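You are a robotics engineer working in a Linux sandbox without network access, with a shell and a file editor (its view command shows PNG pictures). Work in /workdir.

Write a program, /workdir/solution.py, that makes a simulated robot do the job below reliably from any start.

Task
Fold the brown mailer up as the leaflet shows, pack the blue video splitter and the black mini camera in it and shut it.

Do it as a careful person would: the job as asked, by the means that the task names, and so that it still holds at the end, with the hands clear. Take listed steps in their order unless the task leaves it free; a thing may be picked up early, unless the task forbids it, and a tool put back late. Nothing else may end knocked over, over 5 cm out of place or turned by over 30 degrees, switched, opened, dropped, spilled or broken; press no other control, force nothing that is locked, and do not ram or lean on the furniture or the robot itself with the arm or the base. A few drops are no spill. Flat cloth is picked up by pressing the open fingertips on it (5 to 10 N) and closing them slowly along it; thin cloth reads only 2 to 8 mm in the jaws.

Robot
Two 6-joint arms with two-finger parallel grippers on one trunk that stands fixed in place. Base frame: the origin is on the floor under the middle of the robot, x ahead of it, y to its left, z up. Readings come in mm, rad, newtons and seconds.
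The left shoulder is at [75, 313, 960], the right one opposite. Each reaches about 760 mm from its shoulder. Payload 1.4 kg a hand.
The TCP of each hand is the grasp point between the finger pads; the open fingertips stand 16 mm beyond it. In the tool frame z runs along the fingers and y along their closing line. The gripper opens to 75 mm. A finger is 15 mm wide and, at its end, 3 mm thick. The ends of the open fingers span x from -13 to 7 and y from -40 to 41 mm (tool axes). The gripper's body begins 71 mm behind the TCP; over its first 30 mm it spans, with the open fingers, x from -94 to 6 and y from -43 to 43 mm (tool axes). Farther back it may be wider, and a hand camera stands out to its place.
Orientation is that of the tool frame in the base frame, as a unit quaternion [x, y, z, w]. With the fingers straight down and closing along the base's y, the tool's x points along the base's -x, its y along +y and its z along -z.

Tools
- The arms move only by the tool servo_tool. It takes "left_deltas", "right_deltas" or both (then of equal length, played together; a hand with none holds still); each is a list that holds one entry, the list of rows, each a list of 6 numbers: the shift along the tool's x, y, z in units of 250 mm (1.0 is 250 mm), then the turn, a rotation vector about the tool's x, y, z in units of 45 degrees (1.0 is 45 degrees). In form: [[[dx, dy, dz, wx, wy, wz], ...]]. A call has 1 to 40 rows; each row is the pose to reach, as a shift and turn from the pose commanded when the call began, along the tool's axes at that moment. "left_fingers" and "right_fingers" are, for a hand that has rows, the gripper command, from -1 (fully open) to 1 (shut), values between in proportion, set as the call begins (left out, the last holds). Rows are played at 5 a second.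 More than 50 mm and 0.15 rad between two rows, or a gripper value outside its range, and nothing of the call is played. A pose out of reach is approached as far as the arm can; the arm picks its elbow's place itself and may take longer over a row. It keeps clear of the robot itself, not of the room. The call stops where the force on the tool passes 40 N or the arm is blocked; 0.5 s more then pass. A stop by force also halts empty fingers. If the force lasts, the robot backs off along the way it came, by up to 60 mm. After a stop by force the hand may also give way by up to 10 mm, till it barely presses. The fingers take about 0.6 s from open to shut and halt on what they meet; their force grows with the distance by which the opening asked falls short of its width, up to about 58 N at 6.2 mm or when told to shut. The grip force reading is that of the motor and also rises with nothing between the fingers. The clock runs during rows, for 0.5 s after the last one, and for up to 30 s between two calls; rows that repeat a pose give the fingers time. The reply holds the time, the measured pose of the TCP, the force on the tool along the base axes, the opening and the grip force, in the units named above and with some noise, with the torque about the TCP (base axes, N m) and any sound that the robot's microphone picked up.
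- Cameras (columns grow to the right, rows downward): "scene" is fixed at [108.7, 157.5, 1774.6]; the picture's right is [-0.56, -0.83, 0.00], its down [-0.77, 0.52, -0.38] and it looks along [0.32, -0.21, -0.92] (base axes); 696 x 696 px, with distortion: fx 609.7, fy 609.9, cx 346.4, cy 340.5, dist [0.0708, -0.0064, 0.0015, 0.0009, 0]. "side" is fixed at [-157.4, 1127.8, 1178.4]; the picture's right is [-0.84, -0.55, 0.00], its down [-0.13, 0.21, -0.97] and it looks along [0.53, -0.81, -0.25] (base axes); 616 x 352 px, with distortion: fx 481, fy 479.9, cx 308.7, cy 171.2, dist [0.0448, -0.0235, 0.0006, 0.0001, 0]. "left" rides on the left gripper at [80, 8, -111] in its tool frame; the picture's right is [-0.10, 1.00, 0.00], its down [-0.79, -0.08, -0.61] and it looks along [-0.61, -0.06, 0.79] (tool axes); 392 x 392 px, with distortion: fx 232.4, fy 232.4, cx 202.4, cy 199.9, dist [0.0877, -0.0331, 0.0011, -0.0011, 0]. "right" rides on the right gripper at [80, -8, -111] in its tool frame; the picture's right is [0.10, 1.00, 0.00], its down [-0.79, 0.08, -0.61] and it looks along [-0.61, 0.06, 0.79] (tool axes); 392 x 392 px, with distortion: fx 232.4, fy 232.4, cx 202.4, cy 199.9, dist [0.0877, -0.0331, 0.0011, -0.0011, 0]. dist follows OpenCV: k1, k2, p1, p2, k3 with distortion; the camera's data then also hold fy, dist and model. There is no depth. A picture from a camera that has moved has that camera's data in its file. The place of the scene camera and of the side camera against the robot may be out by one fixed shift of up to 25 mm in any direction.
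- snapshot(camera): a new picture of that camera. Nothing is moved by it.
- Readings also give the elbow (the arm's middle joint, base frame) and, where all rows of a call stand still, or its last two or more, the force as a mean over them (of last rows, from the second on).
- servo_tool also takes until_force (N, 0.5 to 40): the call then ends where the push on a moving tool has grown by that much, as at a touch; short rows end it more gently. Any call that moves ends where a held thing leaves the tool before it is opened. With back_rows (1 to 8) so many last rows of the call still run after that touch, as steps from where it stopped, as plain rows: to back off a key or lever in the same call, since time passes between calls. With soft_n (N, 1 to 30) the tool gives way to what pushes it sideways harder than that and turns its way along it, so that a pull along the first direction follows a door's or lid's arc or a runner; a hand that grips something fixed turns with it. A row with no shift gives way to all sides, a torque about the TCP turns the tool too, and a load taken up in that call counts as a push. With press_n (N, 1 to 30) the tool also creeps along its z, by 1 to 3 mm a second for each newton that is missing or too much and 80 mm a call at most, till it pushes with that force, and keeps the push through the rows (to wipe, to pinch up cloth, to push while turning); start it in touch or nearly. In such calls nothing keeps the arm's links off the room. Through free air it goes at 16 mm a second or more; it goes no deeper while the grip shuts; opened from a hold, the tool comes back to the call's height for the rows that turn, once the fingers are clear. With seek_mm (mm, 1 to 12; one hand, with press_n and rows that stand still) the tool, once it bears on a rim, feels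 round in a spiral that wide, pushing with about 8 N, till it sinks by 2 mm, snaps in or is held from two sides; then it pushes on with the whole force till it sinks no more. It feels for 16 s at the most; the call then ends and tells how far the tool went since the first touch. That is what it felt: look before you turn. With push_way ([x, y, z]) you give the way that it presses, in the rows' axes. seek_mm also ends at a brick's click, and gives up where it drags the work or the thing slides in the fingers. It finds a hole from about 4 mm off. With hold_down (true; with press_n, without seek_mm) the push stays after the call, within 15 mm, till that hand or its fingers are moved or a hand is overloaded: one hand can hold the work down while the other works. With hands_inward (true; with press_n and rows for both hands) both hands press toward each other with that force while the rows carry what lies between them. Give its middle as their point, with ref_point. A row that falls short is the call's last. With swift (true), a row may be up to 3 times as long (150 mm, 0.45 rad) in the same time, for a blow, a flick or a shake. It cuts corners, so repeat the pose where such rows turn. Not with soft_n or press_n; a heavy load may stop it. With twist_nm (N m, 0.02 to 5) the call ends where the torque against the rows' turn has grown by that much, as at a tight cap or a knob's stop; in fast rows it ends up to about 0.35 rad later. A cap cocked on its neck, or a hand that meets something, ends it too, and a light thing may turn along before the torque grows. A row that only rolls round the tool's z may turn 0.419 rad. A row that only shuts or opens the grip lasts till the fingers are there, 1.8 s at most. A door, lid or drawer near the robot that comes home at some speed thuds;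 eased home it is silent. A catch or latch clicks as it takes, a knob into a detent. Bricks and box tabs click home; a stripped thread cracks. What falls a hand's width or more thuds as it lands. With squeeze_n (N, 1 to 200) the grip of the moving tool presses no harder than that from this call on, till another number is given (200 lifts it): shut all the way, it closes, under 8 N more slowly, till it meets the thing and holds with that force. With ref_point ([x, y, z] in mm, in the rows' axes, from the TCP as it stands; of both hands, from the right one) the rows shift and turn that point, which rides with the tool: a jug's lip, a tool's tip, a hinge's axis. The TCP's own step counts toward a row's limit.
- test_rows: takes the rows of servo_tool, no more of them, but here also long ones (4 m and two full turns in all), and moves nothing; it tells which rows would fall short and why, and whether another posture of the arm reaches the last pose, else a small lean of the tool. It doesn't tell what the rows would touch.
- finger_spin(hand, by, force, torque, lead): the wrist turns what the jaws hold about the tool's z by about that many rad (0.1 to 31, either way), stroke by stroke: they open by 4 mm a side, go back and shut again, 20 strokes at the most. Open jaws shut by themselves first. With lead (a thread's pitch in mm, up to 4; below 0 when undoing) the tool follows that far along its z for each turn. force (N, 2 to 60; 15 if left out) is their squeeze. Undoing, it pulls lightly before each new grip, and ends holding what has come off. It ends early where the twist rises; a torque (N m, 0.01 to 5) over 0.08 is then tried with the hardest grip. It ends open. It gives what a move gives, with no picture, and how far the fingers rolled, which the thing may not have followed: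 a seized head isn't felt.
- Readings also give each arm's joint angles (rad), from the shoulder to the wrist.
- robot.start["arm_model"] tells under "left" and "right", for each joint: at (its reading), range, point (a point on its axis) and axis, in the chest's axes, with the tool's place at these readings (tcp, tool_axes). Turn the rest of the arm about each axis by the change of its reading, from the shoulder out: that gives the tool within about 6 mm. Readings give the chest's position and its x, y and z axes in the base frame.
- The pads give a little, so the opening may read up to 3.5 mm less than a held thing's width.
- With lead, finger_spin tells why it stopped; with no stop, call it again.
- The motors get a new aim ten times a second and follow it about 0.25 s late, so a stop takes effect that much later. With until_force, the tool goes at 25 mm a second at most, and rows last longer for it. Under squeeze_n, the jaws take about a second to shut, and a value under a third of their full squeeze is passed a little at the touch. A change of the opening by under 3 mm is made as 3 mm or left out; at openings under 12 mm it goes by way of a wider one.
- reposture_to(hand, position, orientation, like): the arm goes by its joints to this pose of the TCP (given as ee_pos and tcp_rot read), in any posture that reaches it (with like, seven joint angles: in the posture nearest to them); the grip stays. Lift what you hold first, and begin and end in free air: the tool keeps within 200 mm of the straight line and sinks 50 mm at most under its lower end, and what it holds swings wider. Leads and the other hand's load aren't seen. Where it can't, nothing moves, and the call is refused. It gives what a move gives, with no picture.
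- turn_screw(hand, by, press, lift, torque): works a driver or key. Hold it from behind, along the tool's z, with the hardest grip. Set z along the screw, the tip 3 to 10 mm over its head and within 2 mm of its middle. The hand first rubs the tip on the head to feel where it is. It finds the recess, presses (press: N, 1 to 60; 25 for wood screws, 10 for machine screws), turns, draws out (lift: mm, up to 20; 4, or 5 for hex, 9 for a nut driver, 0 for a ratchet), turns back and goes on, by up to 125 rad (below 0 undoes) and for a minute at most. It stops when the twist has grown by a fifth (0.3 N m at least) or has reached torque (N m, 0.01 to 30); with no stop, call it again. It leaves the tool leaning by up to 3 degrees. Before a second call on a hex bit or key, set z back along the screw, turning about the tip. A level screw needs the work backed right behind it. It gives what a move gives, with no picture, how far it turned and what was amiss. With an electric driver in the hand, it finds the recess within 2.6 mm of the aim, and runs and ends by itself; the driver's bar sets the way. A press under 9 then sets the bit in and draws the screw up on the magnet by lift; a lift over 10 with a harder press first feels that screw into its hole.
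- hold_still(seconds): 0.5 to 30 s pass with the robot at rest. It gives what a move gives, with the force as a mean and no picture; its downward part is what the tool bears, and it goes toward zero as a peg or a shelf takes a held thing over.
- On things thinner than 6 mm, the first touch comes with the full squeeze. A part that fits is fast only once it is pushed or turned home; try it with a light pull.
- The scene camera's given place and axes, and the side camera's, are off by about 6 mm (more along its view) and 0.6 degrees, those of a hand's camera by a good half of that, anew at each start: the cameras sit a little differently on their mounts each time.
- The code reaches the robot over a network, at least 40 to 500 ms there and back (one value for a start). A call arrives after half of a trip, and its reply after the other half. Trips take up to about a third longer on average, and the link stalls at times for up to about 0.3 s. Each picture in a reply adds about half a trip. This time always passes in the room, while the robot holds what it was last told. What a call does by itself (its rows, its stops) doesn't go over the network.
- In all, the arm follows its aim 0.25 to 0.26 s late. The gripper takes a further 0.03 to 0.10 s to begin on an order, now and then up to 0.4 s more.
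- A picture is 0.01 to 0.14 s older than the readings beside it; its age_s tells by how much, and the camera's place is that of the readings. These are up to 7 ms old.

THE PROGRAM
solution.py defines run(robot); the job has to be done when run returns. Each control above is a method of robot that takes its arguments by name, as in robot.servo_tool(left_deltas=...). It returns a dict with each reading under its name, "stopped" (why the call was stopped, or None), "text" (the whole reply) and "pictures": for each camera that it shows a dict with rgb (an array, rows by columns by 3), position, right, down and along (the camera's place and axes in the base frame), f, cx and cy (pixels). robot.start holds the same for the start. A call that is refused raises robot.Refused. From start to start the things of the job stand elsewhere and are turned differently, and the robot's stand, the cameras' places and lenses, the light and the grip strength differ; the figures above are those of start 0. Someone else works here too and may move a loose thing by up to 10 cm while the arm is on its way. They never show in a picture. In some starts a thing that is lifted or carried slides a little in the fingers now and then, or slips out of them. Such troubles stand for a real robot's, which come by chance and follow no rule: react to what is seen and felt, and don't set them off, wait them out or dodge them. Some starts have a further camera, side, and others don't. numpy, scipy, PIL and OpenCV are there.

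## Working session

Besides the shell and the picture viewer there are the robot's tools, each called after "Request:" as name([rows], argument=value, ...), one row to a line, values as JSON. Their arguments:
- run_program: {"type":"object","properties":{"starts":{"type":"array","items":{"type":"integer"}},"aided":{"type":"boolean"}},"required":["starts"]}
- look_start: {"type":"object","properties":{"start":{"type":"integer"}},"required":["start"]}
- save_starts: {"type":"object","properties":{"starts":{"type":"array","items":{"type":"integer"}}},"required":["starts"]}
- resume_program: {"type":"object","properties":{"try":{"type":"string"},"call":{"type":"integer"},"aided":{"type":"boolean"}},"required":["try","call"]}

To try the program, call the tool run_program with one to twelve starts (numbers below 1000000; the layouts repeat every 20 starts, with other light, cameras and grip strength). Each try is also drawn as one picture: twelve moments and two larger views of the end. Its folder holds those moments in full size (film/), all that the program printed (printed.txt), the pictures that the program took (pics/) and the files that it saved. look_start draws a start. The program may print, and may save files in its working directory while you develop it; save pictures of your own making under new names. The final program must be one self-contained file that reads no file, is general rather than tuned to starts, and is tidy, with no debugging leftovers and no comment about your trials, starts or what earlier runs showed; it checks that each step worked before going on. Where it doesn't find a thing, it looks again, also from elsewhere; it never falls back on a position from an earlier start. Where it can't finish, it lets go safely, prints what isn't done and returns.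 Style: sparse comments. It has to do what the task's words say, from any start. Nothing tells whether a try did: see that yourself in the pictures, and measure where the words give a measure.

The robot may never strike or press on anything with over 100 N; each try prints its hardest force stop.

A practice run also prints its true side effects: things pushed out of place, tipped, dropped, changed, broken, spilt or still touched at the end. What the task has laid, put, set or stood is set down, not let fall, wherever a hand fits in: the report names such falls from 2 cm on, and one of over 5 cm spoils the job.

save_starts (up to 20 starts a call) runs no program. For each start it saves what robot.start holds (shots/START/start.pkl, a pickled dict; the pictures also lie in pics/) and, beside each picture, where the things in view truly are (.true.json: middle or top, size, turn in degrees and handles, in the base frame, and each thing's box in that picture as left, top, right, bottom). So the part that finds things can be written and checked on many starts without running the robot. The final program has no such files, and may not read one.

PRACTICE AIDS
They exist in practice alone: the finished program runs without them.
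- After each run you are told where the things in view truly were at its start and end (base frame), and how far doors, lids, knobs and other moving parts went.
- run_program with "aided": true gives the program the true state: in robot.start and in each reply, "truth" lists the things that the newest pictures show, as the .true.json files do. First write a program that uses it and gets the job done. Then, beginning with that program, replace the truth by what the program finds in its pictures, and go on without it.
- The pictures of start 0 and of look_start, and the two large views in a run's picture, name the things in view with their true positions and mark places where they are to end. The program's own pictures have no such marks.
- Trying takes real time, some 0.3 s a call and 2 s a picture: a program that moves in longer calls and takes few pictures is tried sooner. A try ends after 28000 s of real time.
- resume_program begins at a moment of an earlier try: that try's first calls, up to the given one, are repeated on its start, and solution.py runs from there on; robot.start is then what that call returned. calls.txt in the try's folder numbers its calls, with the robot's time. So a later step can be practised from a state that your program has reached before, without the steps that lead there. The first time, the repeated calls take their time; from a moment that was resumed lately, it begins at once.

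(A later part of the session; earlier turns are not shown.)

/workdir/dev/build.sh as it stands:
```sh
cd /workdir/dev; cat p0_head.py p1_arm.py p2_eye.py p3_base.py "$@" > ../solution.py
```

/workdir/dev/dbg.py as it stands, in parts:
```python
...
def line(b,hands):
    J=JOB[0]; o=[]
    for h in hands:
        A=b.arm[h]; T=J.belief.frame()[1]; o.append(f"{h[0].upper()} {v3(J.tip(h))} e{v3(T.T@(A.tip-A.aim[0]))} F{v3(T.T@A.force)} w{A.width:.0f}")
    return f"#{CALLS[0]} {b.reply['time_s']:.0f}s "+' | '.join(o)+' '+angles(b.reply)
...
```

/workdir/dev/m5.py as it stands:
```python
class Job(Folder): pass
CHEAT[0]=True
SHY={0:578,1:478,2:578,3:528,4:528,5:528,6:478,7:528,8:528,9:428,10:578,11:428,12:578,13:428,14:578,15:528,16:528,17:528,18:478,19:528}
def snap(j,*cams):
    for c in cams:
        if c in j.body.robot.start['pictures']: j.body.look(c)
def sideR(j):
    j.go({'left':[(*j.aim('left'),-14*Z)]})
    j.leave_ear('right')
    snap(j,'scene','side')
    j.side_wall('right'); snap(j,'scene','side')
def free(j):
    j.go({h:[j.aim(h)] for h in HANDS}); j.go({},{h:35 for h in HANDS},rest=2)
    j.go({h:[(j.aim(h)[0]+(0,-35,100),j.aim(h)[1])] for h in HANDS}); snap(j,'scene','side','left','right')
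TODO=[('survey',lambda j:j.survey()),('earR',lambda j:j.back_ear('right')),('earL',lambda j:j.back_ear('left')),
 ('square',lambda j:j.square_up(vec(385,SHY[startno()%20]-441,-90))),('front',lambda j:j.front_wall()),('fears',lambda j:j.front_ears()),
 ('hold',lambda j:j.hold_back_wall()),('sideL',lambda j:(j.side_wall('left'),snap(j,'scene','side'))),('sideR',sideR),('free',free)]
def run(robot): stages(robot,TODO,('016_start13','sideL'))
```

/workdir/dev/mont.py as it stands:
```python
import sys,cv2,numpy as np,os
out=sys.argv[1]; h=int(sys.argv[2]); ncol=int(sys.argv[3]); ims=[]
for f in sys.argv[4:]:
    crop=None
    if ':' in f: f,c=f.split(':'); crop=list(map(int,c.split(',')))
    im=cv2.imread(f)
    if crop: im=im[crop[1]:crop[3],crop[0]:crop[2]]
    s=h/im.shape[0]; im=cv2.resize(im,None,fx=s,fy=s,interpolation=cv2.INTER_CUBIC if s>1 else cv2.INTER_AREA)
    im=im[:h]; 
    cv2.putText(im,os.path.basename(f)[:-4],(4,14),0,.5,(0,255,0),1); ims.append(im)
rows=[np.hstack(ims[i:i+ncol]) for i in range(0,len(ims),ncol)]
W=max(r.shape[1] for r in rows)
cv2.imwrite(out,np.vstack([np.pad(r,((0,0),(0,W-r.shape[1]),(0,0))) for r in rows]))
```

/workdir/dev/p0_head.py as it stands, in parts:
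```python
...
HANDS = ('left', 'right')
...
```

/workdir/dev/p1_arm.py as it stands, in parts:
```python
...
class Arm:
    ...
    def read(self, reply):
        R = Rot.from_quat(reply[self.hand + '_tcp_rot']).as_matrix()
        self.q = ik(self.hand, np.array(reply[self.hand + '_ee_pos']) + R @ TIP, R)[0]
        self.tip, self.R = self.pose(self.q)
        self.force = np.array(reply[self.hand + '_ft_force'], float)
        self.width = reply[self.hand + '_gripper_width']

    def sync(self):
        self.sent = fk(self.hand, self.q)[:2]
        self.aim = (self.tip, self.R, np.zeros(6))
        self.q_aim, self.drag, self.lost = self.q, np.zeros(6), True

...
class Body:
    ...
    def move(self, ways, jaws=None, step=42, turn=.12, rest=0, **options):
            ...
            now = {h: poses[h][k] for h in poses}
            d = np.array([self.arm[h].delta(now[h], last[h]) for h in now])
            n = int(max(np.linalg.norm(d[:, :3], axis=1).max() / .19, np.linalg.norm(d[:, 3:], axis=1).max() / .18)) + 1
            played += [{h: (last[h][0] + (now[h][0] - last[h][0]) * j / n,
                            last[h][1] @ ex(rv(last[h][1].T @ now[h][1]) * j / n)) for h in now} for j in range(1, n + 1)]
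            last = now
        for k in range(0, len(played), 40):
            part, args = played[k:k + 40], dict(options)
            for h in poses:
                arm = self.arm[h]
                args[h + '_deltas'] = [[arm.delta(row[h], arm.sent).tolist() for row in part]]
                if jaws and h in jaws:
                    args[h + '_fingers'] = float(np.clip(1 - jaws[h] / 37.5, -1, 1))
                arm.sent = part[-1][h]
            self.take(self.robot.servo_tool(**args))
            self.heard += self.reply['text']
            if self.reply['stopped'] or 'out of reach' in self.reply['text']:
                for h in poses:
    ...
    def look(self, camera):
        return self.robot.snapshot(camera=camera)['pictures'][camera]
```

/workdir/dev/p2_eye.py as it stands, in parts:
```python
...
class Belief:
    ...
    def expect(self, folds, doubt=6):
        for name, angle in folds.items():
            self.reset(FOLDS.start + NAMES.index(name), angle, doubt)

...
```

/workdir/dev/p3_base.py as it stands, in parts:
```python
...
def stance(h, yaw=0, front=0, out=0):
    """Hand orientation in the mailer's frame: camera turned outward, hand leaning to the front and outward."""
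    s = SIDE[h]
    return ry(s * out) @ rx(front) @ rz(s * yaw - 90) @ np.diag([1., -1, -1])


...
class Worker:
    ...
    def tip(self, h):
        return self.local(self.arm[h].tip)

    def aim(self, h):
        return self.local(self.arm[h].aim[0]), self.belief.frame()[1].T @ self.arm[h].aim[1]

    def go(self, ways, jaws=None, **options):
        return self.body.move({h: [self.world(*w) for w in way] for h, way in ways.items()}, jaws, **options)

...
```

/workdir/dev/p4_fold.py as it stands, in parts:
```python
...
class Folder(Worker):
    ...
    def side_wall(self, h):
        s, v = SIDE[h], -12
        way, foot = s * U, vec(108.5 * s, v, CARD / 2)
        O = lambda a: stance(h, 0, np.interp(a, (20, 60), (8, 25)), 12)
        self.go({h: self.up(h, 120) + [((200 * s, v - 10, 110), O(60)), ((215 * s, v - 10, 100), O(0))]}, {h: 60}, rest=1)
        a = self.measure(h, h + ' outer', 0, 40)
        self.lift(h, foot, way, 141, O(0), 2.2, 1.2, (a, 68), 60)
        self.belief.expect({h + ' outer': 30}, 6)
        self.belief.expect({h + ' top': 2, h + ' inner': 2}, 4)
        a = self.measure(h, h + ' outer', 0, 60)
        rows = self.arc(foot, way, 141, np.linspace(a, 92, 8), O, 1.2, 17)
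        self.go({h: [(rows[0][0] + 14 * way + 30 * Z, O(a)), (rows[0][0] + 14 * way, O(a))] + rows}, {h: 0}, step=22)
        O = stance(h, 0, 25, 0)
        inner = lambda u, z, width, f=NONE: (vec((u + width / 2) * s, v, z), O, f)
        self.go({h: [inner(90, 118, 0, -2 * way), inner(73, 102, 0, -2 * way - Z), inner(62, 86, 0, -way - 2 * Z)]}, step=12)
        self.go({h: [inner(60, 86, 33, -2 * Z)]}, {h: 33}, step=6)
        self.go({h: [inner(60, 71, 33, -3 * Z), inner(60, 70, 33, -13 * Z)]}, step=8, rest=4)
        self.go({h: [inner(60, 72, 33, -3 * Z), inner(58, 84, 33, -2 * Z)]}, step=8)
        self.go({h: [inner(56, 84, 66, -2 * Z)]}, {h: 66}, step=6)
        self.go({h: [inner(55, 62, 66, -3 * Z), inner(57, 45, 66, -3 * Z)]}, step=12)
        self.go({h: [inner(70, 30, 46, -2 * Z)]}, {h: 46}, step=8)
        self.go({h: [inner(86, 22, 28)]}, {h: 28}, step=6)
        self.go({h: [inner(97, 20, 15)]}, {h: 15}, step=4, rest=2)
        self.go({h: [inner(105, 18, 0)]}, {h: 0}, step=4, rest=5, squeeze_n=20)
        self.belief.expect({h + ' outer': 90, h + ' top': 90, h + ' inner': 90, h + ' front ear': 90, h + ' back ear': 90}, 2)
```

```bash
cd /workdir; ls runs | tail -1; grep -v "  see" runs/017*/log.txt | grep -E "^(side_wall:(1|2)|free|   TEXT)" | cut -c1-190
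```

```text
017_start13
side_wall:11 #119 258s L -104,-11,127 e5,1,1 F-4,-2,-0 w0 bw=91 lfe=94 liw=6 low=87 lwt=7 rbe=92 rfe=93 row=15 @389,-14,-86
side_wall:14 #120 260s L -57,-11,88 e5,1,2 F-3,-2,2 w0 fw=83 lbe=90 lfe=94 liw=24 low=90 lwt=53 rbe=92 rfe=93 row=15 @389,-14,-86
side_wall:15 #121 261s L -72,-11,87 e5,1,1 F-0,-1,2 w33 fw=83 lbe=90 lfe=94 liw=21 low=87 lwt=62 rbe=92 rfe=93 row=15 @389,-14,-86
side_wall:16 #122 264s L -74,-14,71 e3,-2,1 F2,0,15 w33 fw=83 lbe=90 lfe=93 liw=23 low=84 lwt=81 rbe=92 rfe=93 row=15 @389,-14,-86
side_wall:17 #123 266s L -75,-14,82 e-0,-2,-2 F0,-0,-2 w33 fw=84 lbe=90 lfe=93 liw=16 low=82 lwt=78 rbe=92 rfe=93 row=15 @389,-14,-86
side_wall:18 #124 267s L -89,-14,82 e-0,-2,-2 F4,2,-1 w66 lbe=90 lfe=93 liw=17 low=78 lwt=80 rbe=92 rfe=93 row=15 @389,-14,-86
side_wall:19 #125 269s L -88,-15,69 e2,-3,24 F1,-6,23 w66 fw=84 lbe=90 lfe=96 liw=24 low=79 lwt=81 rbe=92 rfe=93 row=15 @389,-14,-86
side_wall:20 #126 270s L -95,-16,65 e-2,-4,35 F-1,-8,31 w46 lbe=90 lfe=97 liw=24 low=82 lwt=81 rbe=92 rfe=93 row=15 @389,-14,-86
side_wall:21 #127 272s L -99,-14,65 e1,-2,43 F-2,-12,33 w29 lbe=90 lfe=99 liw=29 low=85 lwt=77 rbe=92 rfe=93 row=15 @389,-14,-86
side_wall:22 #128 273s L -101,-14,65 e3,-2,45 F-4,-11,32 w17 lbe=90 lfe=94 liw=37 low=89 lwt=74 rbe=92 rfe=93 row=15 @390,-14,-86
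   TEXT ['stopped in row 3 (left hand): the force on the tool passed its limit at 43 N (the readings are from after the stop); the commanded pose is now the mea']
side_wall:23 #129 275s L -101,-12,75 e0,0,0 F-2,-2,7 w14 bw=91 lbe=90 lfe=94 liw=24 low=89 lwt=76 rbe=92 rfe=93 row=15 @391,-15,-86
side_wall:11 #139 301s R 89,17,186 e-19,29,60 F2,-3,-1 w0 bw=82 fw=84 lbe=90 lfe=92 liw=29 low=88 lwt=83 rbe=94 @393,-15,-86
side_wall:14 #140 303s R 40,23,145 e-22,35,59 F2,-1,0 w0 bw=82 fw=84 lbe=90 lfe=92 liw=29 low=88 lwt=83 rbe=94 @393,-15,-86
side_wall:15 #141 305s R 59,24,144 e-17,36,58 F-2,2,-1 w33 fw=84 lbe=90 lfe=92 liw=29 low=88 lwt=83 rbe=94 rfe=93 @393,-15,-86
side_wall:16 #142 307s R 71,1,88 e-5,13,18 F-0,0,1 w33 fw=84 lbe=90 lfe=92 liw=29 low=88 lwt=83 rbe=94 rfe=93 row=14 @393,-15,-86
side_wall:17 #143 309s R 58,24,143 e-17,36,59 F-0,1,-1 w33 fw=84 lbe=90 lfe=92 liw=29 low=88 lwt=83 rbe=94 rfe=93 @393,-15,-86
side_wall:18 #144 311s R 72,25,140 e-17,37,56 F-2,3,-0 w66 fw=84 lbe=90 lfe=92 liw=29 low=88 lwt=83 rbe=94 rfe=93 @393,-15,-86
side_wall:19 #145 312s R 69,32,99 e-21,44,54 F0,-1,3 w66 bw=82 fw=84 lbe=90 lfe=92 liw=29 low=88 lwt=83 rbe=94 rfe=93 @393,-15,-86
side_wall:20 #146 314s R 69,39,88 e-24,51,58 F-1,0,2 w46 bw=82 lbe=90 lfe=92 liw=29 low=88 lwt=83 rbe=94 rfe=93 row=14 @393,-15,-86
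side_wall:21 #147 315s R 72,46,87 e-28,58,65 F-1,1,1 w28 bw=82 lbe=90 lfe=92 liw=29 low=88 lwt=83 rbe=94 rfe=93 row=14 @393,-15,-86
side_wall:22 #148 317s R 77,47,83 e-27,59,63 F-1,-1,2 w15 bw=82 lbe=90 lfe=92 liw=29 low=88 lwt=83 rbe=94 rfe=93 row=14 @393,-15,-86
side_wall:23 #149 319s R 78,46,80 e-27,58,62 F1,0,2 w0 bw=82 lbe=90 lfe=92 liw=29 low=88 lwt=83 rbe=94 rfe=93 row=14 @393,-15,-86
free:1 #150 321s L -104,-12,73 e-0,1,-3 F-2,-3,5 w16 | R 78,46,80 e-27,58,62 F1,-1,1 w0 bw=82 lbe=90 lfe=91 liw=29 low=88 lwt=82 rbe=94 rfe=93 row=14 @393,-15,-86
free:1 #151 323s L -104,-11,76 e-0,2,0 F-1,0,2 w35 | R 78,46,80 e-27,58,62 F1,-1,1 w35 bw=80 lbe=99 lfe=92 liw=26 low=90 lwt=72 rbe=93 rfe=93 row=14 @394,-20,-85
free:2 #152 325s L -105,-51,165 e-1,-3,-10 F-0,0,-2 w36 | R 84,-10,176 e-21,37,58 F-1,3,0 w35 bw=44 fw=83 lbe=94 lfe=92 liw=18 low=50 lwt=48 rbe=93 rfe=93 row=14 @397,-32,-80
```

```bash
cd /workdir/dev; python3 - <<'E'
s=open('p4_fold.py').read()
a=s.index("        self.go({h: [inner(90, 118, 0"); b=s.index("        self.go({h: [inner(86, 22, 28)]}")
s=s[:a]+'''        self.go({h: [inner(90, 114, 0, -2 * way), inner(76, 100, 0, -2 * way - Z)]}, step=12)
        self.go({h: [inner(70, 96, 66, -2 * way - Z)]}, {h: 66}, step=12, rest=1)
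        self.go({h: [inner(67, 74, 66, -way - 3 * Z), inner(65, 54, 66, -3 * Z), inner(68, 38, 66, -3 * Z)]}, step=12)
        self.go({h: [inner(76, 27, 46, -2 * Z)]}, {h: 46}, step=8)
'''+s[b:]
open('p4_fold.py','w').write(s)
s=open('p1_arm.py').read()
s=s.replace("""                for h in poses:
                    self.arm[h].sync()""","""                for h in HANDS if self.reply['stopped'] else poses:
                    self.arm[h].sync()""")
open('p1_arm.py','w').write(s)
E
sh build.sh p4_fold.py dbg.py m5.py
```

```text
(no output)
```

Request:
resume_program(try="016_start13", call=112, aided=true)

```text
start 13: the program ran to its end; ended at 312 s after 34 calls; force stops 0; side effects: none; picture: runs/018_start13/film.png
truly, at the start (base frame, mm): brown mailer middle [376.0, 4.0, 741.0], turned -97.0 degrees; blue video splitter middle [643.0, -294.0, 750.0], turned -82.0 degrees; brown mailer inside top [380.0, 3.0, 743.0], turned -97.0 degrees; black mini camera middle [660.0, 191.0, 751.0], turned 100.0 degrees; folded work shorts middle [408.0, 428.0, 764.0], turned -89.0 degrees; folded work shorts middle [402.0, 419.0, 748.0], turned -91.0 degrees; top tool cabinet drawer middle [551.0, -750.0, 872.0], slid to 0.0 (shut 0.0, open 375.0); brown mailer left inner wall middle [403.0, 219.0, 741.0], turned to 0.0 degrees (shut 90.0, open 0.0); second tool cabinet drawer middle [551.0, -750.0, 779.0], slid to 0.0 (shut 0.0, open 375.0); brown mailer right inner wall middle [348.0, -211.0, 741.0], turned to 0.0 degrees (shut 90.0, open 0.0); brown mailer left wall top middle [398.0, 182.0, 741.0], turned to 0.0 degrees (shut 90.0, open 0.0); brown mailer right wall top middle [353.0, -175.0, 741.0], turned to 0.0 degrees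 (shut 90.0, open 0.0); third tool cabinet drawer middle [551.0, -750.0, 685.0], slid to 0.0 (shut 0.0, open 375.0); brown mailer left front ear middle [301.0, 146.0, 741.0], turned to -0.0 degrees (shut 90.0, open 0.0); brown mailer left outer wall middle [394.0, 145.0, 741.0], turned to -0.0 degrees (shut 90.0, open 0.0); brown mailer right outer wall middle [358.0, -137.0, 741.0], turned to -0.0 degrees (shut 90.0, open 0.0)
truly, at the end (base frame, mm): brown mailer middle [269.0, -26.0, 786.0], turned -86.0 degrees; blue video splitter middle [643.0, -294.0, 750.0], turned -82.0 degrees; brown mailer inside top [273.0, -26.0, 784.0], turned -86.0 degrees; black mini camera middle [660.0, 191.0, 751.0], turned 100.0 degrees; brown mailer left inner wall middle [316.0, 98.0, 835.0], turned to 65.5 degrees (shut 90.0, open 0.0); brown mailer right inner wall middle [333.0, -142.0, 834.0], turned to 62.9 degrees (shut 90.0, open 0.0); brown mailer left wall top middle [301.0, 127.0, 823.0], turned to 37.7 degrees (shut 90.0, open 0.0); brown mailer left front ear middle [264.0, 79.0, 839.0], turned to 89.0 degrees (shut 90.0, open 0.0); brown mailer right wall top middle [322.0, -173.0, 823.0], turned to 42.3 degrees (shut 90.0, open 0.0); brown mailer right front ear middle [279.0, -131.0, 839.0], turned to 89.1 degrees (shut 90.0, open 0.0); brown mailer left outer wall middle [280.0, 105.0, 804.0], turned to 51.6 degrees (shut 90.0, open 0.0); brown mailer right outer wall middle [298.0, -154.0, 804.0], turned to 51.0 degrees (shut 90.0, open 0.0); brown mailer left back ear middle [332.0, 86.0, 768.0], turned to 86.4 degrees (shut 90.0, open 0.0); brown mailer right back ear middle [347.0, -127.0, 768.0], turned to 86.5 degrees (shut 90.0, open 0.0); brown mailer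 front wall middle [252.0, -27.0, 857.0], turned to 81.0 degrees (shut 90.0, open 0.0); brown mailer left lid wing middle [424.0, 108.0, 742.0], turned to 0.1 degrees (shut 90.0, open 0.0)
truly, parts that move: top tool cabinet drawer slides from 0 (shut) to 375 (open) mm: 0 at the start, 0 to 0 on the way, 0 at the end; brown mailer left inner wall turns from 90 (shut) to 0 (open) degrees: 0 at the start, 0 to 110.8 on the way, 65.5 at the end; second tool cabinet drawer slides from 0 (shut) to 375 (open) mm: 0 at the start, 0 to 0 on the way, 0 at the end; brown mailer right inner wall turns from 90 (shut) to 0 (open) degrees: 0 at the start, 0 to 110.8 on the way, 62.9 at the end; brown mailer left wall top turns from 90 (shut) to 0 (open) degrees: 0 at the start, 0 to 75.1 on the way, 37.7 at the end; brown mailer right wall top turns from 90 (shut) to 0 (open) degrees: 0 at the start, 0 to 82.2 on the way, 42.3 at the end; third tool cabinet drawer slides from 0 (shut) to 375 (open) mm: 0 at the start, 0 to 0 on the way, 0 at the end; brown mailer left front ear turns from 90 (shut) to 0 (open) degrees: -0 at the start, -0 to 94 on the way, 89 at the end
```

```bash
cd /workdir; ls runs | tail -1; grep -v "  see" runs/018*/log.txt | grep -E "^(side_wall:(1|2)|free|   TEXT|==)" | cut -c1-190
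```

```text
018_start13
== sideL call 112 wall 1
side_wall:11 #119 258s L -104,-10,127 e4,2,1 F-4,-2,-1 w0 bw=91 lfe=94 liw=6 low=87 lwt=7 rbe=92 rfe=93 row=15 @389,-14,-86
side_wall:14 #120 259s L -68,-10,103 e8,2,3 F-4,-2,2 w0 lbe=90 lfe=94 liw=18 low=90 lwt=38 rbe=92 rfe=93 row=15 @389,-14,-86
side_wall:15 #121 261s L -87,-9,101 e16,3,5 F2,1,2 w66 lbe=90 lfe=94 liw=14 low=90 lwt=51 rbe=92 rfe=93 row=15 @389,-14,-86
side_wall:16 #122 264s L -96,-13,37 e5,-1,-1 F1,-0,2 w66 fw=83 lbe=90 lfe=93 liw=61 low=89 lwt=74 rbe=92 rfe=93 row=15 @389,-14,-86
side_wall:17 #123 265s L -96,-14,26 e3,-2,-1 F-1,-1,3 w46 fw=83 lbe=90 lfe=91 liw=76 low=89 lwt=75 rbe=92 rfe=93 row=15 @389,-14,-86
side_wall:18 #124 266s L -95,-13,24 e5,-1,2 F-0,0,4 w28 fw=83 lbe=90 lfe=90 liw=85 low=89 lwt=75 rbe=92 rfe=93 row=15 @389,-14,-86
side_wall:19 #125 268s L -101,-12,22 e3,-0,2 F1,1,2 w16 fw=83 lbe=90 lfe=89 liw=99 low=89 lwt=74 rbe=92 rfe=93 row=15 @389,-15,-86
side_wall:20 #126 270s L -104,-12,21 e1,-0,3 F-0,-1,4 w9 bw=91 lbe=90 lfe=90 liw=111 low=90 lwt=69 rbe=92 rfe=93 row=15 @389,-15,-86
== sideR call 126 wall 63
side_wall:11 #136 295s R 105,-12,125 e-3,-0,-0 F3,-3,-1 w0 fw=83 lbe=90 lfe=90 liw=110 low=90 lwt=70 rbe=92 rfe=89 riw=6 row=86 rwt=7 @389,-15,-87
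side_wall:14 #137 296s R 70,-10,101 e-6,2,1 F4,-3,2 w0 fw=83 lbe=90 lfe=90 liw=110 low=90 lwt=70 rbe=96 rfe=96 riw=14 row=91 rwt=39 @389,-15,-87
side_wall:15 #138 298s R 89,-9,100 e-14,3,4 F-1,2,1 w66 fw=83 lbe=90 lfe=90 liw=110 low=90 lwt=70 rbe=97 rfe=97 riw=11 row=91 rwt=52 @389,-15,-87
side_wall:16 #139 300s R 98,-13,35 e-3,-1,-3 F-1,0,5 w66 fw=83 lbe=90 lfe=90 liw=110 low=90 lwt=70 rbe=92 rfe=92 riw=55 row=89 rwt=82 @389,-15,-87
side_wall:17 #140 302s R 94,-14,25 e-5,-2,-2 F-1,0,3 w46 bw=83 fw=83 lbe=90 lfe=90 liw=110 low=90 lwt=70 rbe=89 rfe=89 riw=69 row=89 rwt=82 @389,-15,-87
side_wall:18 #141 303s R 95,-13,23 e-5,-1,1 F-1,-0,3 w28 bw=83 fw=83 lbe=90 lfe=90 liw=110 low=90 lwt=70 rbe=89 rfe=89 riw=79 row=89 rwt=81 @389,-15,-87
   TEXT ['stopped in row 4 (right hand): the held thing left the tool; the commanded pose is now the measured one']
side_wall:19 #142 305s R 101,-12,23 e0,0,0 F1,-0,-1 w14 bw=83 fw=83 lbe=90 lfe=90 liw=110 low=90 lwt=70 rbe=91 rfe=91 riw=103 row=90 rwt=70 @389,-15,-87
side_wall:20 #143 307s R 104,-12,21 e-1,0,3 F-1,-4,7 w9 fw=83 lbe=90 lfe=90 liw=110 low=90 lwt=70 rbe=90 rfe=90 riw=111 row=90 rwt=69 @389,-14,-86
== free call 143 wall 133
free:1 #144 308s L -106,-14,21 e-0,-0,-0 F-1,-0,1 w9 | R 104,-12,21 e-1,0,3 F-0,-4,7 w9 fw=83 lbe=90 lfe=90 liw=110 low=90 lwt=70 rbe=90 rfe=90 riw=111 row=90 rwt=69 @389,-14,-86
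free:1 #145 310s L -105,-13,21 e1,0,0 F-0,-0,0 w35 | R 102,-11,23 e-3,1,5 F-1,1,0 w35 fw=83 lbe=89 lfe=89 liw=100 low=89 lwt=65 rbe=89 rfe=89 riw=98 row=89 rwt=67 @389,-14,-86
free:2 #146 312s L -105,-51,117 e1,-3,-4 F1,0,-2 w35 | R 107,-48,118 e2,-1,0 F-0,2,-3 w35 fw=81 lbe=86 lfe=89 liw=66 low=52 lwt=38 rbe=86 rfe=89 riw=63 row=51 rwt=42 @269,-26,-86 tilt 49
== end call 146 wall 142
```

```bash
cd /workdir/dev; python3 - <<'E'
s=open('p4_fold.py').read()
a=s.index("        self.go({h: [inner(76, 27, 46"); b=s.index("        self.belief.expect({h + ' outer': 90")
s=s[:a]+'''        self.go({h: [inner(80, 30, 42, -2 * Z)]}, {h: 42}, step=8)
        self.go({h: [inner(105, 30, 0, -2 * Z)]}, {h: 0}, step=5, rest=4, squeeze_n=10)
        self.go({h: [inner(105, 28, 0, -12 * Z)]}, rest=2)
        self.go({h: [inner(105, 18, 0, -22 * Z)]}, step=3, rest=3)
        self.go({h: [inner(105, 16, 0, -30 * Z)]}, step=3, rest=3)
        self.go({h: [inner(105, 18, 0)]})
        if h == 'left':
            O = stance(h, 0, 50, 0)
            v = 15
            self.go({h: [inner(105, 20, 0)]}, {h: 14}, step=10, squeeze_n=200)
            self.go({h: [inner(105, 12, 0, -15 * Z)]}, step=3, rest=3)
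            self.body.look('side'); self.body.look(h)
            self.go({h: [inner(105, 20, 0)]})
            O = stance(h, 0, 25, 0)
            v = -12
            self.go({h: [inner(105, 20, 0)]}, step=10)
            self.go({}, {h: 0}, rest=3)
'''+s[b:]
open('p4_fold.py','w').write(s)
E
sh build.sh p4_fold.py dbg.py m5.py
```

```text
(no output)
```

Request:
resume_program(try="016_start13", call=112, aided=true)

```text
start 13: the program ran to its end; ended at 330 s after 45 calls; force stops 2, the hardest at 53 N; side effects: post box right inner is still touched; post box left inner is still touched; post box front is still touched; post box left roll is still touched; picture: runs/019_start13/film.png
truly, at the start (base frame, mm): brown mailer middle [376.0, 4.0, 741.0], turned -97.0 degrees; blue video splitter middle [643.0, -294.0, 750.0], turned -82.0 degrees; brown mailer inside top [380.0, 3.0, 743.0], turned -97.0 degrees; black mini camera middle [660.0, 191.0, 751.0], turned 100.0 degrees; folded work shorts middle [408.0, 428.0, 764.0], turned -89.0 degrees; folded work shorts middle [402.0, 419.0, 748.0], turned -91.0 degrees; top tool cabinet drawer middle [551.0, -750.0, 872.0], slid to 0.0 (shut 0.0, open 375.0); brown mailer left inner wall middle [403.0, 219.0, 741.0], turned to 0.0 degrees (shut 90.0, open 0.0); second tool cabinet drawer middle [551.0, -750.0, 779.0], slid to 0.0 (shut 0.0, open 375.0); brown mailer right inner wall middle [348.0, -211.0, 741.0], turned to 0.0 degrees (shut 90.0, open 0.0); brown mailer left wall top middle [398.0, 182.0, 741.0], turned to 0.0 degrees (shut 90.0, open 0.0); brown mailer right wall top middle [353.0, -175.0, 741.0], turned to 0.0 degrees (shut 90.0, open 0.0); third tool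 cabinet drawer middle [551.0, -750.0, 685.0], slid to 0.0 (shut 0.0, open 375.0); brown mailer left front ear middle [301.0, 146.0, 741.0], turned to -0.0 degrees (shut 90.0, open 0.0); brown mailer left outer wall middle [394.0, 145.0, 741.0], turned to -0.0 degrees (shut 90.0, open 0.0); brown mailer right outer wall middle [358.0, -137.0, 741.0], turned to -0.0 degrees (shut 90.0, open 0.0)
truly, at the end (base frame, mm): brown mailer middle [322.0, -27.0, 823.0], turned -89.0 degrees; blue video splitter middle [643.0, -294.0, 750.0], turned -82.0 degrees; brown mailer inside top [326.0, -27.0, 824.0], turned -89.0 degrees; black mini camera middle [660.0, 191.0, 751.0], turned 100.0 degrees; brown mailer left outer wall middle [329.0, 76.0, 870.0], turned to 89.7 degrees (shut 90.0, open 0.0); brown mailer right front ear middle [300.0, -138.0, 854.0], turned to 89.6 degrees (shut 90.0, open 0.0); brown mailer left front ear middle [295.0, 71.0, 882.0], turned to 89.5 degrees (shut 90.0, open 0.0); brown mailer right outer wall middle [335.0, -139.0, 842.0], turned to 89.9 degrees (shut 90.0, open 0.0); brown mailer right inner wall middle [335.0, -133.0, 845.0], turned to 109.7 degrees (shut 90.0, open 0.0); brown mailer left wall top middle [340.0, 69.0, 903.0], turned to 65.2 degrees (shut 90.0, open 0.0); brown mailer right wall top middle [345.0, -139.0, 875.0], turned to 70.4 degrees (shut 90.0, open 0.0); brown mailer front wall middle [271.0, -35.0, 873.0], turned to 82.8 degrees (shut 90.0, open 0.0); brown mailer left lid wing middle [428.0, 84.0, 935.0], turned to -1.3 degrees (shut 90.0, open 0.0); brown mailer back wall middle [392.0, -27.0, 837.0], turned to 82.8 degrees (shut 90.0, open 0.0); brown mailer right lid wing middle [434.0, -158.0, 904.0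], turned to -0.9 degrees (shut 90.0, open 0.0); brown mailer lid middle [431.0, -37.0, 919.0], turned to -1.0 degrees (shut 90.0, open 0.0)
truly, parts that move: top tool cabinet drawer slides from 0 (shut) to 375 (open) mm: 0 at the start, 0 to 0 on the way, 0 at the end; brown mailer left inner wall turns from 90 (shut) to 0 (open) degrees: 0 at the start, 0 to 112.8 on the way, 109.6 at the end; second tool cabinet drawer slides from 0 (shut) to 375 (open) mm: 0 at the start, 0 to 0 on the way, 0 at the end; brown mailer right inner wall turns from 90 (shut) to 0 (open) degrees: 0 at the start, 0 to 110.5 on the way, 109.7 at the end; brown mailer left wall top turns from 90 (shut) to 0 (open) degrees: 0 at the start, 0 to 76.3 on the way, 65.2 at the end; brown mailer right wall top turns from 90 (shut) to 0 (open) degrees: 0 at the start, 0 to 83.2 on the way, 70.4 at the end; third tool cabinet drawer slides from 0 (shut) to 375 (open) mm: 0 at the start, 0 to 0 on the way, 0 at the end; brown mailer left front ear turns from 90 (shut) to 0 (open) degrees: -0 at the start, -0 to 94 on the way, 89.5 at the end
```

```bash
cd /workdir; ls runs | tail -1; grep -v "  see" runs/019*/log.txt | grep -E "^(side_wall:(1[6-9]|2|3)|free|   TEXT|==)" | cut -c1-190
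```

```text
019_start13
== sideL call 112 wall 2
side_wall:16 #122 263s L -96,-13,37 e5,-1,-1 F0,0,3 w66 fw=83 lbe=90 lfe=92 liw=60 low=89 lwt=76 rbe=92 rfe=93 row=15 @389,-15,-86
side_wall:17 #123 265s L -95,-13,30 e6,-1,0 F1,-1,2 w42 fw=83 lbe=90 lfe=90 liw=73 low=89 lwt=76 rbe=92 rfe=93 row=15 @389,-15,-86
side_wall:18 #124 267s L -101,-13,29 e4,-1,-1 F-1,0,1 w16 bw=91 lbe=90 lfe=89 liw=95 low=89 lwt=76 rbe=92 rfe=93 row=15 @389,-15,-86
side_wall:19 #125 269s L -101,-16,26 e4,-4,-2 F-0,-1,14 w16 bw=91 lbe=90 lfe=89 liw=96 low=89 lwt=75 rbe=92 rfe=93 row=15 @389,-15,-86
   TEXT ['stopped in row 7 (right hand): the force on the tool passed its limit at 40 N (the readings are from after the stop); the commanded pose is now the me']
side_wall:20 #126 271s L -101,-18,7 e0,0,0 F2,2,1 w9 bw=91 lbe=90 lfe=90 liw=110 low=90 lwt=70 rbe=93 rfe=93 row=15 @392,-16,-86 tilt 1
   TEXT ["left hand out of reach, approached as far as the arm can: row 5 (row 5: the arm would meet the robot's body; short by 11.0 mm and 0.035 rad)"]
side_wall:21 #127 273s L -104,-26,3 e0,0,0 F2,2,13 w9 bw=91 lbe=90 lfe=90 liw=110 low=90 lwt=70 rbe=92 rfe=93 row=15 @389,-14,-86
side_wall:22 #128 275s L -110,-27,5 e-5,-15,-13 F2,-1,4 w9 bw=91 lbe=90 lfe=90 liw=110 low=90 lwt=70 rbe=92 rfe=93 row=15 @386,-10,-85
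side_wall:26 #129 276s L -110,-9,14 e-5,-24,-6 F-0,-2,18 w14 bw=91 lbe=90 lfe=90 liw=113 low=90 lwt=66 rbe=92 rfe=93 row=15 @386,-9,-85
   TEXT ["left hand out of reach, approached as far as the arm can: row 3 (row 3: the arm would meet the robot's body; short by 16.0 mm and 0.052 rad)"]
side_wall:27 #130 278s L -112,-17,6 e0,0,0 F2,-1,33 w14 bw=91 lbe=90 lfe=90 liw=113 low=90 lwt=66 rbe=92 rfe=93 row=15 @386,-9,-85
   TEXT ['stopped in row 1 (left hand): the force on the tool passed its limit at 53 N (the readings are from after the stop); the commanded pose is now the mea']
side_wall:29 #133 280s L -104,-2,20 e0,0,0 F-1,-1,4 w14 bw=91 fw=83 lfe=90 liw=108 low=90 lwt=67 rbe=92 rfe=93 row=15 @389,-12,-86
side_wall:32 #134 282s L -106,-17,10 e-1,-5,-10 F0,-1,2 w14 bw=91 fw=83 lfe=90 liw=108 low=90 lwt=68 rbe=92 rfe=93 row=15 @385,-11,-84
side_wall:33 #135 284s L -107,-16,11 e-2,-4,-9 F-1,-1,2 w8 bw=91 fw=83 lfe=90 liw=112 low=90 lwt=68 rbe=92 rfe=93 row=15 @386,-11,-85
== sideR call 135 wall 85
side_wall:16 #148 314s R 97,-14,35 e-4,-2,-3 F-2,2,3 w66 fw=83 lbe=90 lfe=90 liw=112 low=90 lwt=68 rbe=92 rfe=91 riw=53 row=89 rwt=83 @385,-11,-85
side_wall:17 #149 316s R 95,-15,28 e-6,-3,-2 F-1,-1,3 w42 fw=83 lbe=90 lfe=90 liw=112 low=90 lwt=68 rbe=92 rfe=89 riw=66 row=88 rwt=83 @385,-11,-85
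side_wall:18 #150 318s R 101,-15,27 e-4,-3,-3 F-3,2,-1 w19 fw=83 lbe=90 lfe=90 liw=112 low=90 lwt=68 rbe=90 rfe=89 riw=86 row=89 rwt=82 @385,-11,-85
side_wall:19 #151 320s R 101,-17,24 e-4,-5,-4 F-1,0,13 w18 fw=83 lbe=90 lfe=90 liw=112 low=90 lwt=68 rbe=90 rfe=90 riw=91 row=89 rwt=79 @385,-11,-85
side_wall:20 #152 322s R 104,-31,-0 e-1,-19,-18 F-1,3,14 w15 bw=88 fw=83 lbe=90 lfe=90 liw=112 low=90 lwt=68 rbe=90 rfe=90 riw=105 row=90 rwt=70 @385,-11,-85
   TEXT ["right hand out of reach, approached as far as the arm can: row 2 (row 2: the arm would meet the robot's body; short by 18.0 mm and 0.052 rad)"]
side_wall:21 #153 324s R 104,-32,-1 e0,0,0 F-2,3,19 w14 bw=88 fw=83 lbe=90 lfe=90 liw=112 low=90 lwt=68 rbe=90 rfe=90 riw=105 row=90 rwt=70 @385,-11,-85
side_wall:22 #154 325s R 106,-29,3 e1,-17,-15 F-3,3,5 w9 bw=88 fw=83 lbe=90 lfe=90 liw=112 low=90 lwt=68 rbe=90 rfe=90 riw=110 row=90 rwt=70 @385,-11,-85
== free call 154 wall 164
free:1 #155 327s L -105,-12,10 e-1,-5,-10 F-0,-1,4 w8 | R 106,-29,3 e1,-17,-15 F-4,3,5 w9 bw=88 fw=83 lbe=90 lfe=90 liw=112 low=90 lwt=68 rbe=90 rfe=90 riw=110 row=90 rwt=70 @385,-11,-85
free:1 #156 328s L -106,-12,10 e-3,-5,-11 F1,1,2 w36 | R 118,-30,3 e13,-18,-15 F-3,4,8 w35 bw=83 fw=83 lbe=89 lfe=89 liw=103 low=89 lwt=66 rbe=90 rfe=90 riw=110 row=90 rwt=70 @385,-11,-85
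free:2 #157 330s L -101,-51,110 e2,-9,-10 F1,1,-2 w36 | R 127,-93,85 e22,-46,-33 F-2,1,-3 w35 fw=83 lbe=90 lfe=90 liw=110 low=90 lwt=65 rbe=90 rfe=90 riw=110 row=90 rwt=70 @322,-27,-89 tilt 
== end call 157 wall 173
```

```bash
cd /workdir/dev; ls ../runs/019_start13/pics/*.png | xargs -n1 basename | tr '\n' ' '; P=../runs/019_start13/pics; python3 mont.py /tmp/a.png 560 3 $(ls $P/*_left.png | head -1) $(ls $P/*_left.png | sed -n 3p) $(ls $P/*_side.png | head -1):150,60,450,330 $(ls $P/*_right.png | head -1) ../runs/016_start13/pics/$(ls ../runs/016_start13/pics | grep right.png | sed -n 3p)
```

```text
145_left.png 150_left.png 164_side.png 165_left.png 174_right.png 179_right.png 
```

View /tmp/a.png

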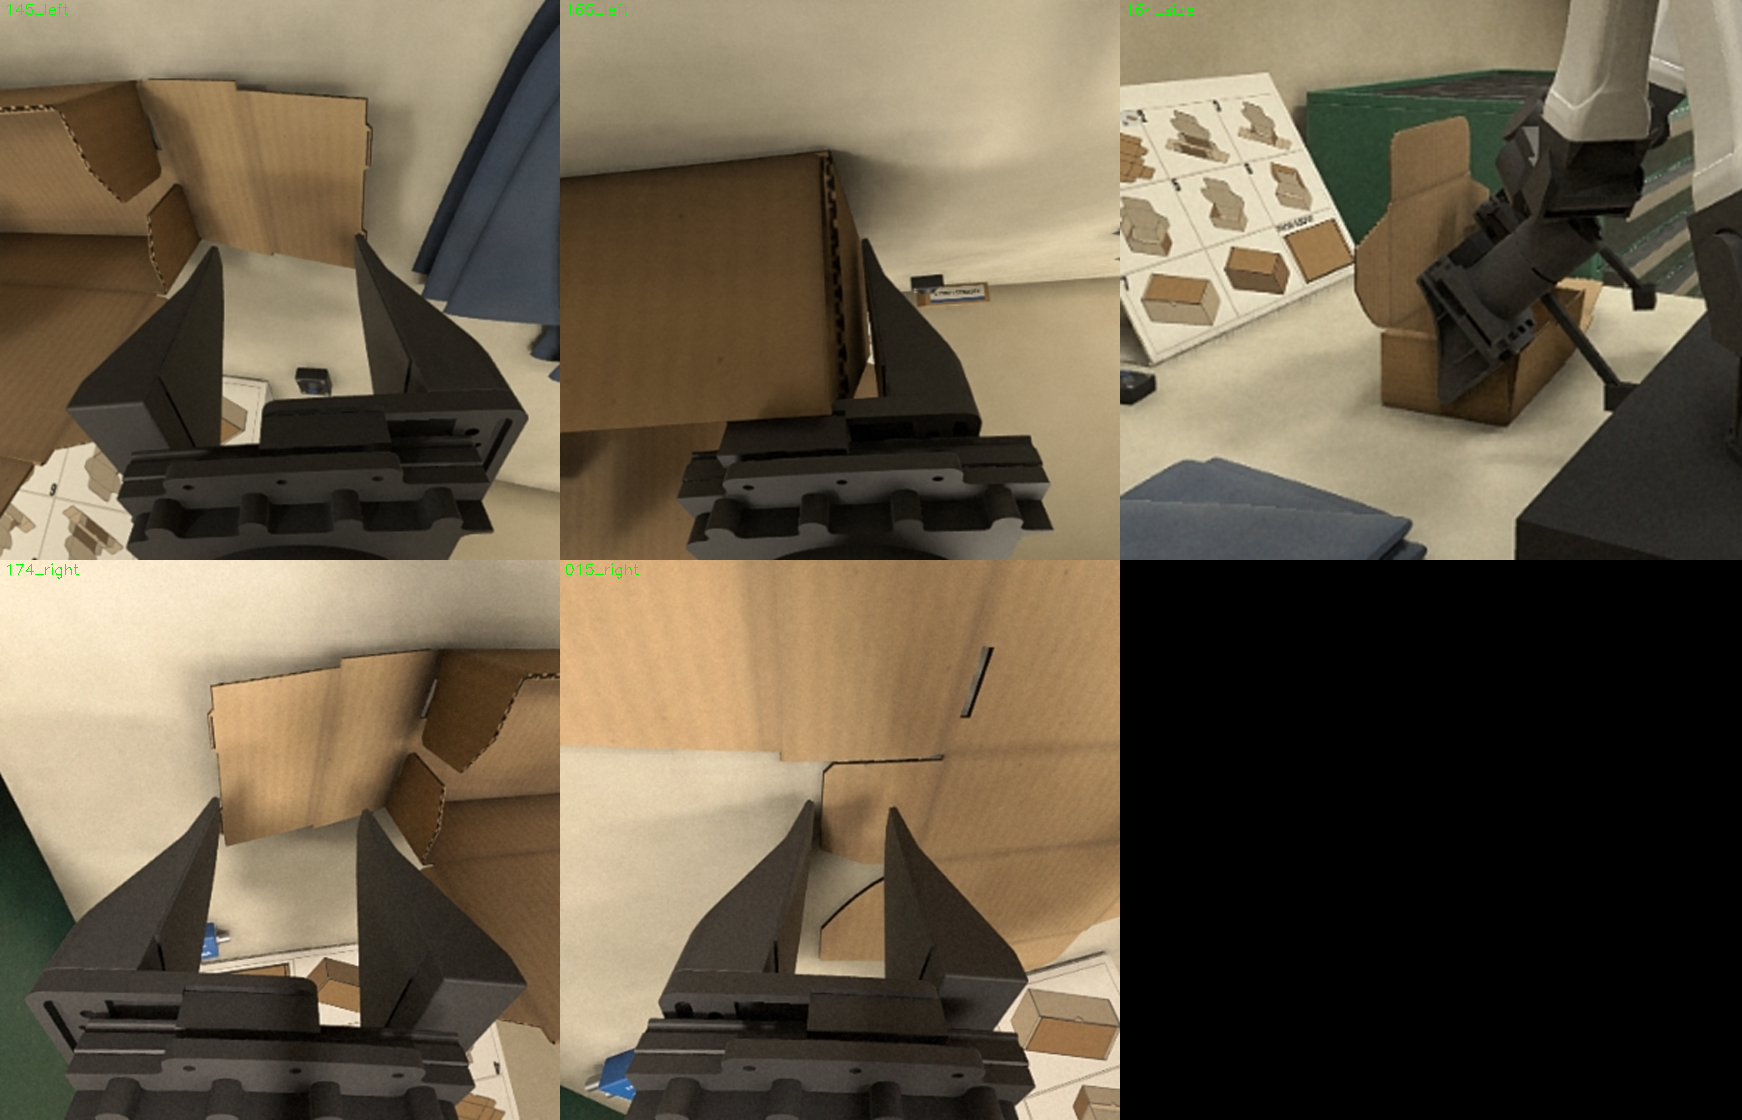

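```bash
cd /workdir/dev; python3 - <<'E'
s=open('p4_fold.py').read()
a=s.index("        self.go({h: [inner(80, 30, 42"); b=s.index("        self.belief.expect({h + ' outer': 90")
s=s[:a]+'''        self.go({h: [inner(80, 30, 42, -2 * Z)]}, {h: 42}, step=8)
        v, O = 8, stance(h, 0, 28, 0)
        self.go({h: [inner(105, 30, 0)]}, {h: 0}, step=8, rest=4)
        self.go({}, {h: 0}, rest=3, squeeze_n=8)
        self.go({h: [inner(105, 28, 0, -10 * Z)]}, rest=2)
        self.go({h: [inner(105, 22, 0, -16 * Z)]}, step=3, rest=3)
        self.go({h: [inner(105, 14, 0, -21 * Z)]}, step=3, rest=3)
        self.go({}, {h: 0}, rest=3, squeeze_n=200)
        self.go({h: [(self.tip(h), O)]})
'''+s[b:]
open('p4_fold.py','w').write(s)
s=open('m5.py').read()
s=s.replace("j.go({'left':[(*j.aim('left'),-14*Z)]})","j.go({'left':[(*j.aim('left'),-10*Z)]})")
open('m5.py','w').write(s)
s=open('dbg.py').read()
s=s.replace(" w{A.width:.0f}\")"," w{A.width:.0f}/{b.reply[h+'_grasp_force']:.0f}\")")
open('dbg.py','w').write(s)
E
sh build.sh p4_fold.py dbg.py m5.py
```

```text
(no output)
```

Request:
resume_program(try="016_start13", call=112, aided=true)

```text
start 13: the program ran to its end; ended at 328 s after 42 calls; force stops 0; side effects: post box right inner is still touched; post box left side is still touched; post box left inner is still touched; post box front is still touched; post box does not stay where it was left; picture: runs/020_start13/film.png
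truly, at the start (base frame, mm): brown mailer middle [376.0, 4.0, 741.0], turned -97.0 degrees; blue video splitter middle [643.0, -294.0, 750.0], turned -82.0 degrees; brown mailer inside top [380.0, 3.0, 743.0], turned -97.0 degrees; black mini camera middle [660.0, 191.0, 751.0], turned 100.0 degrees; folded work shorts middle [408.0, 428.0, 764.0], turned -89.0 degrees; folded work shorts middle [402.0, 419.0, 748.0], turned -91.0 degrees; top tool cabinet drawer middle [551.0, -750.0, 872.0], slid to 0.0 (shut 0.0, open 375.0); brown mailer left inner wall middle [403.0, 219.0, 741.0], turned to 0.0 degrees (shut 90.0, open 0.0); second tool cabinet drawer middle [551.0, -750.0, 779.0], slid to 0.0 (shut 0.0, open 375.0); brown mailer right inner wall middle [348.0, -211.0, 741.0], turned to 0.0 degrees (shut 90.0, open 0.0); brown mailer left wall top middle [398.0, 182.0, 741.0], turned to 0.0 degrees (shut 90.0, open 0.0); brown mailer right wall top middle [353.0, -175.0, 741.0], turned to 0.0 degrees (shut 90.0, open 0.0); third tool cabinet drawer middle [551.0, -750.0, 685.0], slid to 0.0 (shut 0.0, open 375.0); brown mailer left front ear middle [301.0, 146.0, 741.0], turned to -0.0 degrees (shut 90.0, open 0.0); brown mailer left outer wall middle [394.0, 145.0, 741.0], turned to -0.0 degrees (shut 90.0, open 0.0); brown mailer right outer wall middle [358.0, -137.0, 741.0], turned to -0.0 degrees (shut 90.0, open 0.0)
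truly, at the end (base frame, mm): brown mailer middle [346.0, -2.0, 826.0], turned -86.0 degrees; blue video splitter middle [643.0, -294.0, 750.0], turned -82.0 degrees; brown mailer inside top [350.0, -2.0, 826.0], turned -86.0 degrees; black mini camera middle [660.0, 191.0, 751.0], turned 100.0 degrees; brown mailer right outer wall middle [360.0, -111.0, 856.0], turned to 89.6 degrees (shut 90.0, open 0.0); brown mailer right front ear middle [326.0, -110.0, 862.0], turned to 89.5 degrees (shut 90.0, open 0.0); brown mailer left front ear middle [310.0, 100.0, 868.0], turned to 89.3 degrees (shut 90.0, open 0.0); brown mailer right inner wall middle [360.0, -104.0, 858.0], turned to 97.7 degrees (shut 90.0, open 0.0); brown mailer left inner wall middle [346.0, 87.0, 869.0], turned to 95.9 degrees (shut 90.0, open 0.0); brown mailer left outer wall middle [344.0, 107.0, 862.0], turned to 88.3 degrees (shut 90.0, open 0.0); brown mailer right wall top middle [366.0, -108.0, 890.0], turned to 81.6 degrees (shut 90.0, open 0.0); brown mailer left wall top middle [350.0, 104.0, 897.0], turned to 60.4 degrees (shut 90.0, open 0.0); brown mailer right back ear middle [393.0, -104.0, 850.0], turned to 89.5 degrees (shut 90.0, open 0.0); brown mailer left back ear middle [377.0, 105.0, 856.0], turned to 89.3 degrees (shut 90.0, open 0.0); brown mailer front wall middle [292.0, -7.0, 870.0], turned to 87.2 degrees (shut 90.0, open 0.0); brown mailer back wall middle [411.0, 2.0, 848.0], turned to 87.3 degrees (shut 90.0, open 0.0)
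truly, parts that move: top tool cabinet drawer slides from 0 (shut) to 375 (open) mm: 0 at the start, 0 to 0 on the way, 0 at the end; brown mailer left inner wall turns from 90 (shut) to 0 (open) degrees: 0 at the start, 0 to 112.3 on the way, 95.9 at the end; second tool cabinet drawer slides from 0 (shut) to 375 (open) mm: 0 at the start, 0 to 0 on the way, 0 at the end; brown mailer right inner wall turns from 90 (shut) to 0 (open) degrees: 0 at the start, 0 to 108.1 on the way, 97.7 at the end; brown mailer left wall top turns from 90 (shut) to 0 (open) degrees: 0 at the start, 0 to 77.7 on the way, 60.4 at the end; brown mailer right wall top turns from 90 (shut) to 0 (open) degrees: 0 at the start, 0 to 86.7 on the way, 81.6 at the end; third tool cabinet drawer slides from 0 (shut) to 375 (open) mm: 0 at the start, 0 to 0 on the way, 0 at the end; brown mailer left front ear turns from 90 (shut) to 0 (open) degrees: -0 at the start, -0 to 94 on the way, 89.3 at the end
```

```bash
cd /workdir; ls runs | tail -1; grep -v "  see" runs/020*/log.txt | grep -E "^(side_wall:(1[7-9]|2|3)|free|   TEXT|==)" | sed -E 's/ (bw|fw|.be|.fe)=[0-9]+//g' | cut -c1-190
```

```text
020_start13
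== sideL call 112 wall 0
side_wall:17 #123 265s L -95,-13,30 e6,-1,0 F2,-0,2 w42/0 liw=71 low=88 lwt=78 row=16 @389,-14,-86
side_wall:19 #124 267s L -105,-7,29 e-0,-15,-1 F-1,-5,4 w8/59 liw=112 low=90 lwt=68 row=15 @391,-15,-87
side_wall:20 #125 269s L -105,-5,29 e-0,-13,-1 F1,-4,4 w9/10 liw=112 low=90 lwt=68 row=15 @392,-14,-88
side_wall:21 #126 271s L -105,-7,26 e-0,-15,-2 F0,-2,14 w9/11 liw=112 low=90 lwt=68 row=15 @392,-14,-88
side_wall:22 #127 273s L -106,-9,13 e-1,-17,-9 F3,-1,14 w9/11 liw=109 low=90 lwt=71 row=15 @392,-14,-88
side_wall:23 #128 275s L -106,-11,2 e-1,-19,-12 F2,-2,19 w9/11 liw=107 low=90 lwt=73 row=15 @392,-14,-88
side_wall:24 #129 277s L -107,-12,2 e-2,-20,-12 F3,0,17 w8/59 liw=107 low=90 lwt=73 row=15 @392,-14,-88
side_wall:25 #130 279s L -102,-8,7 e4,3,5 F1,4,3 w8/59 liw=108 low=90 lwt=72 row=15 @391,-14,-87
== sideR call 130 wall 86
side_wall:17 #144 310s R 96,-14,28 e-5,-2,-2 F-1,-0,2 w42/0 liw=108 low=90 lwt=72 riw=63 row=89 rwt=87 @393,-12,-86
side_wall:19 #145 312s R 105,-2,27 e-0,-10,-3 F2,-4,1 w8/59 liw=108 low=90 lwt=72 riw=108 row=90 rwt=72 @395,-11,-85
side_wall:20 #146 314s R 104,-2,27 e-1,-10,-3 F1,-3,3 w9/10 liw=108 low=90 lwt=72 riw=108 row=90 rwt=72 @395,-11,-85
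side_wall:21 #147 315s R 104,-4,24 e-1,-12,-4 F0,-2,13 w9/11 liw=108 low=90 lwt=72 riw=102 row=90 rwt=78 @395,-11,-85
   TEXT ['heard: click, click']
side_wall:22 #148 317s R 105,-7,10 e0,-15,-12 F-2,-1,15 w9/11 liw=108 low=90 lwt=72 riw=99 row=90 rwt=82 @395,-11,-85
side_wall:23 #149 320s R 105,-11,-0 e0,-19,-14 F-2,-0,18 w9/10 liw=108 low=90 lwt=72 riw=97 row=90 rwt=83 @395,-11,-85
side_wall:24 #150 321s R 106,-11,-1 e1,-19,-15 F-3,1,18 w8/60 liw=108 low=90 lwt=72 riw=98 row=90 rwt=83 @395,-11,-85
side_wall:25 #151 323s R 102,-5,4 e-4,6,5 F-1,3,8 w8/59 liw=108 low=90 lwt=72 riw=98 row=90 rwt=83 @395,-11,-85
== free call 151 wall 169
free:1 #152 324s L -105,-12,7 e2,2,5 F-1,2,3 w8/59 | R 102,-5,4 e-4,6,5 F0,1,8 w8/59 liw=108 low=90 lwt=72 riw=98 row=90 rwt=83 @395,-11,-85
free:1 #153 327s L -103,-11,9 e4,4,6 F1,1,1 w36/1 | R 103,-4,6 e-2,7,6 F-0,-0,0 w36/0 liw=98 low=89 lwt=65 riw=97 row=90 rwt=82 @395,-6,-85
free:2 #154 328s L -105,-52,103 e1,-2,0 F2,2,-1 w36/0 | R 103,-48,100 e-3,-2,1 F0,0,-3 w36/0 liw=96 low=88 lwt=60 riw=98 row=90 rwt=82 @346,-2,-86 tilt 11
== end call 154 wall 179
```

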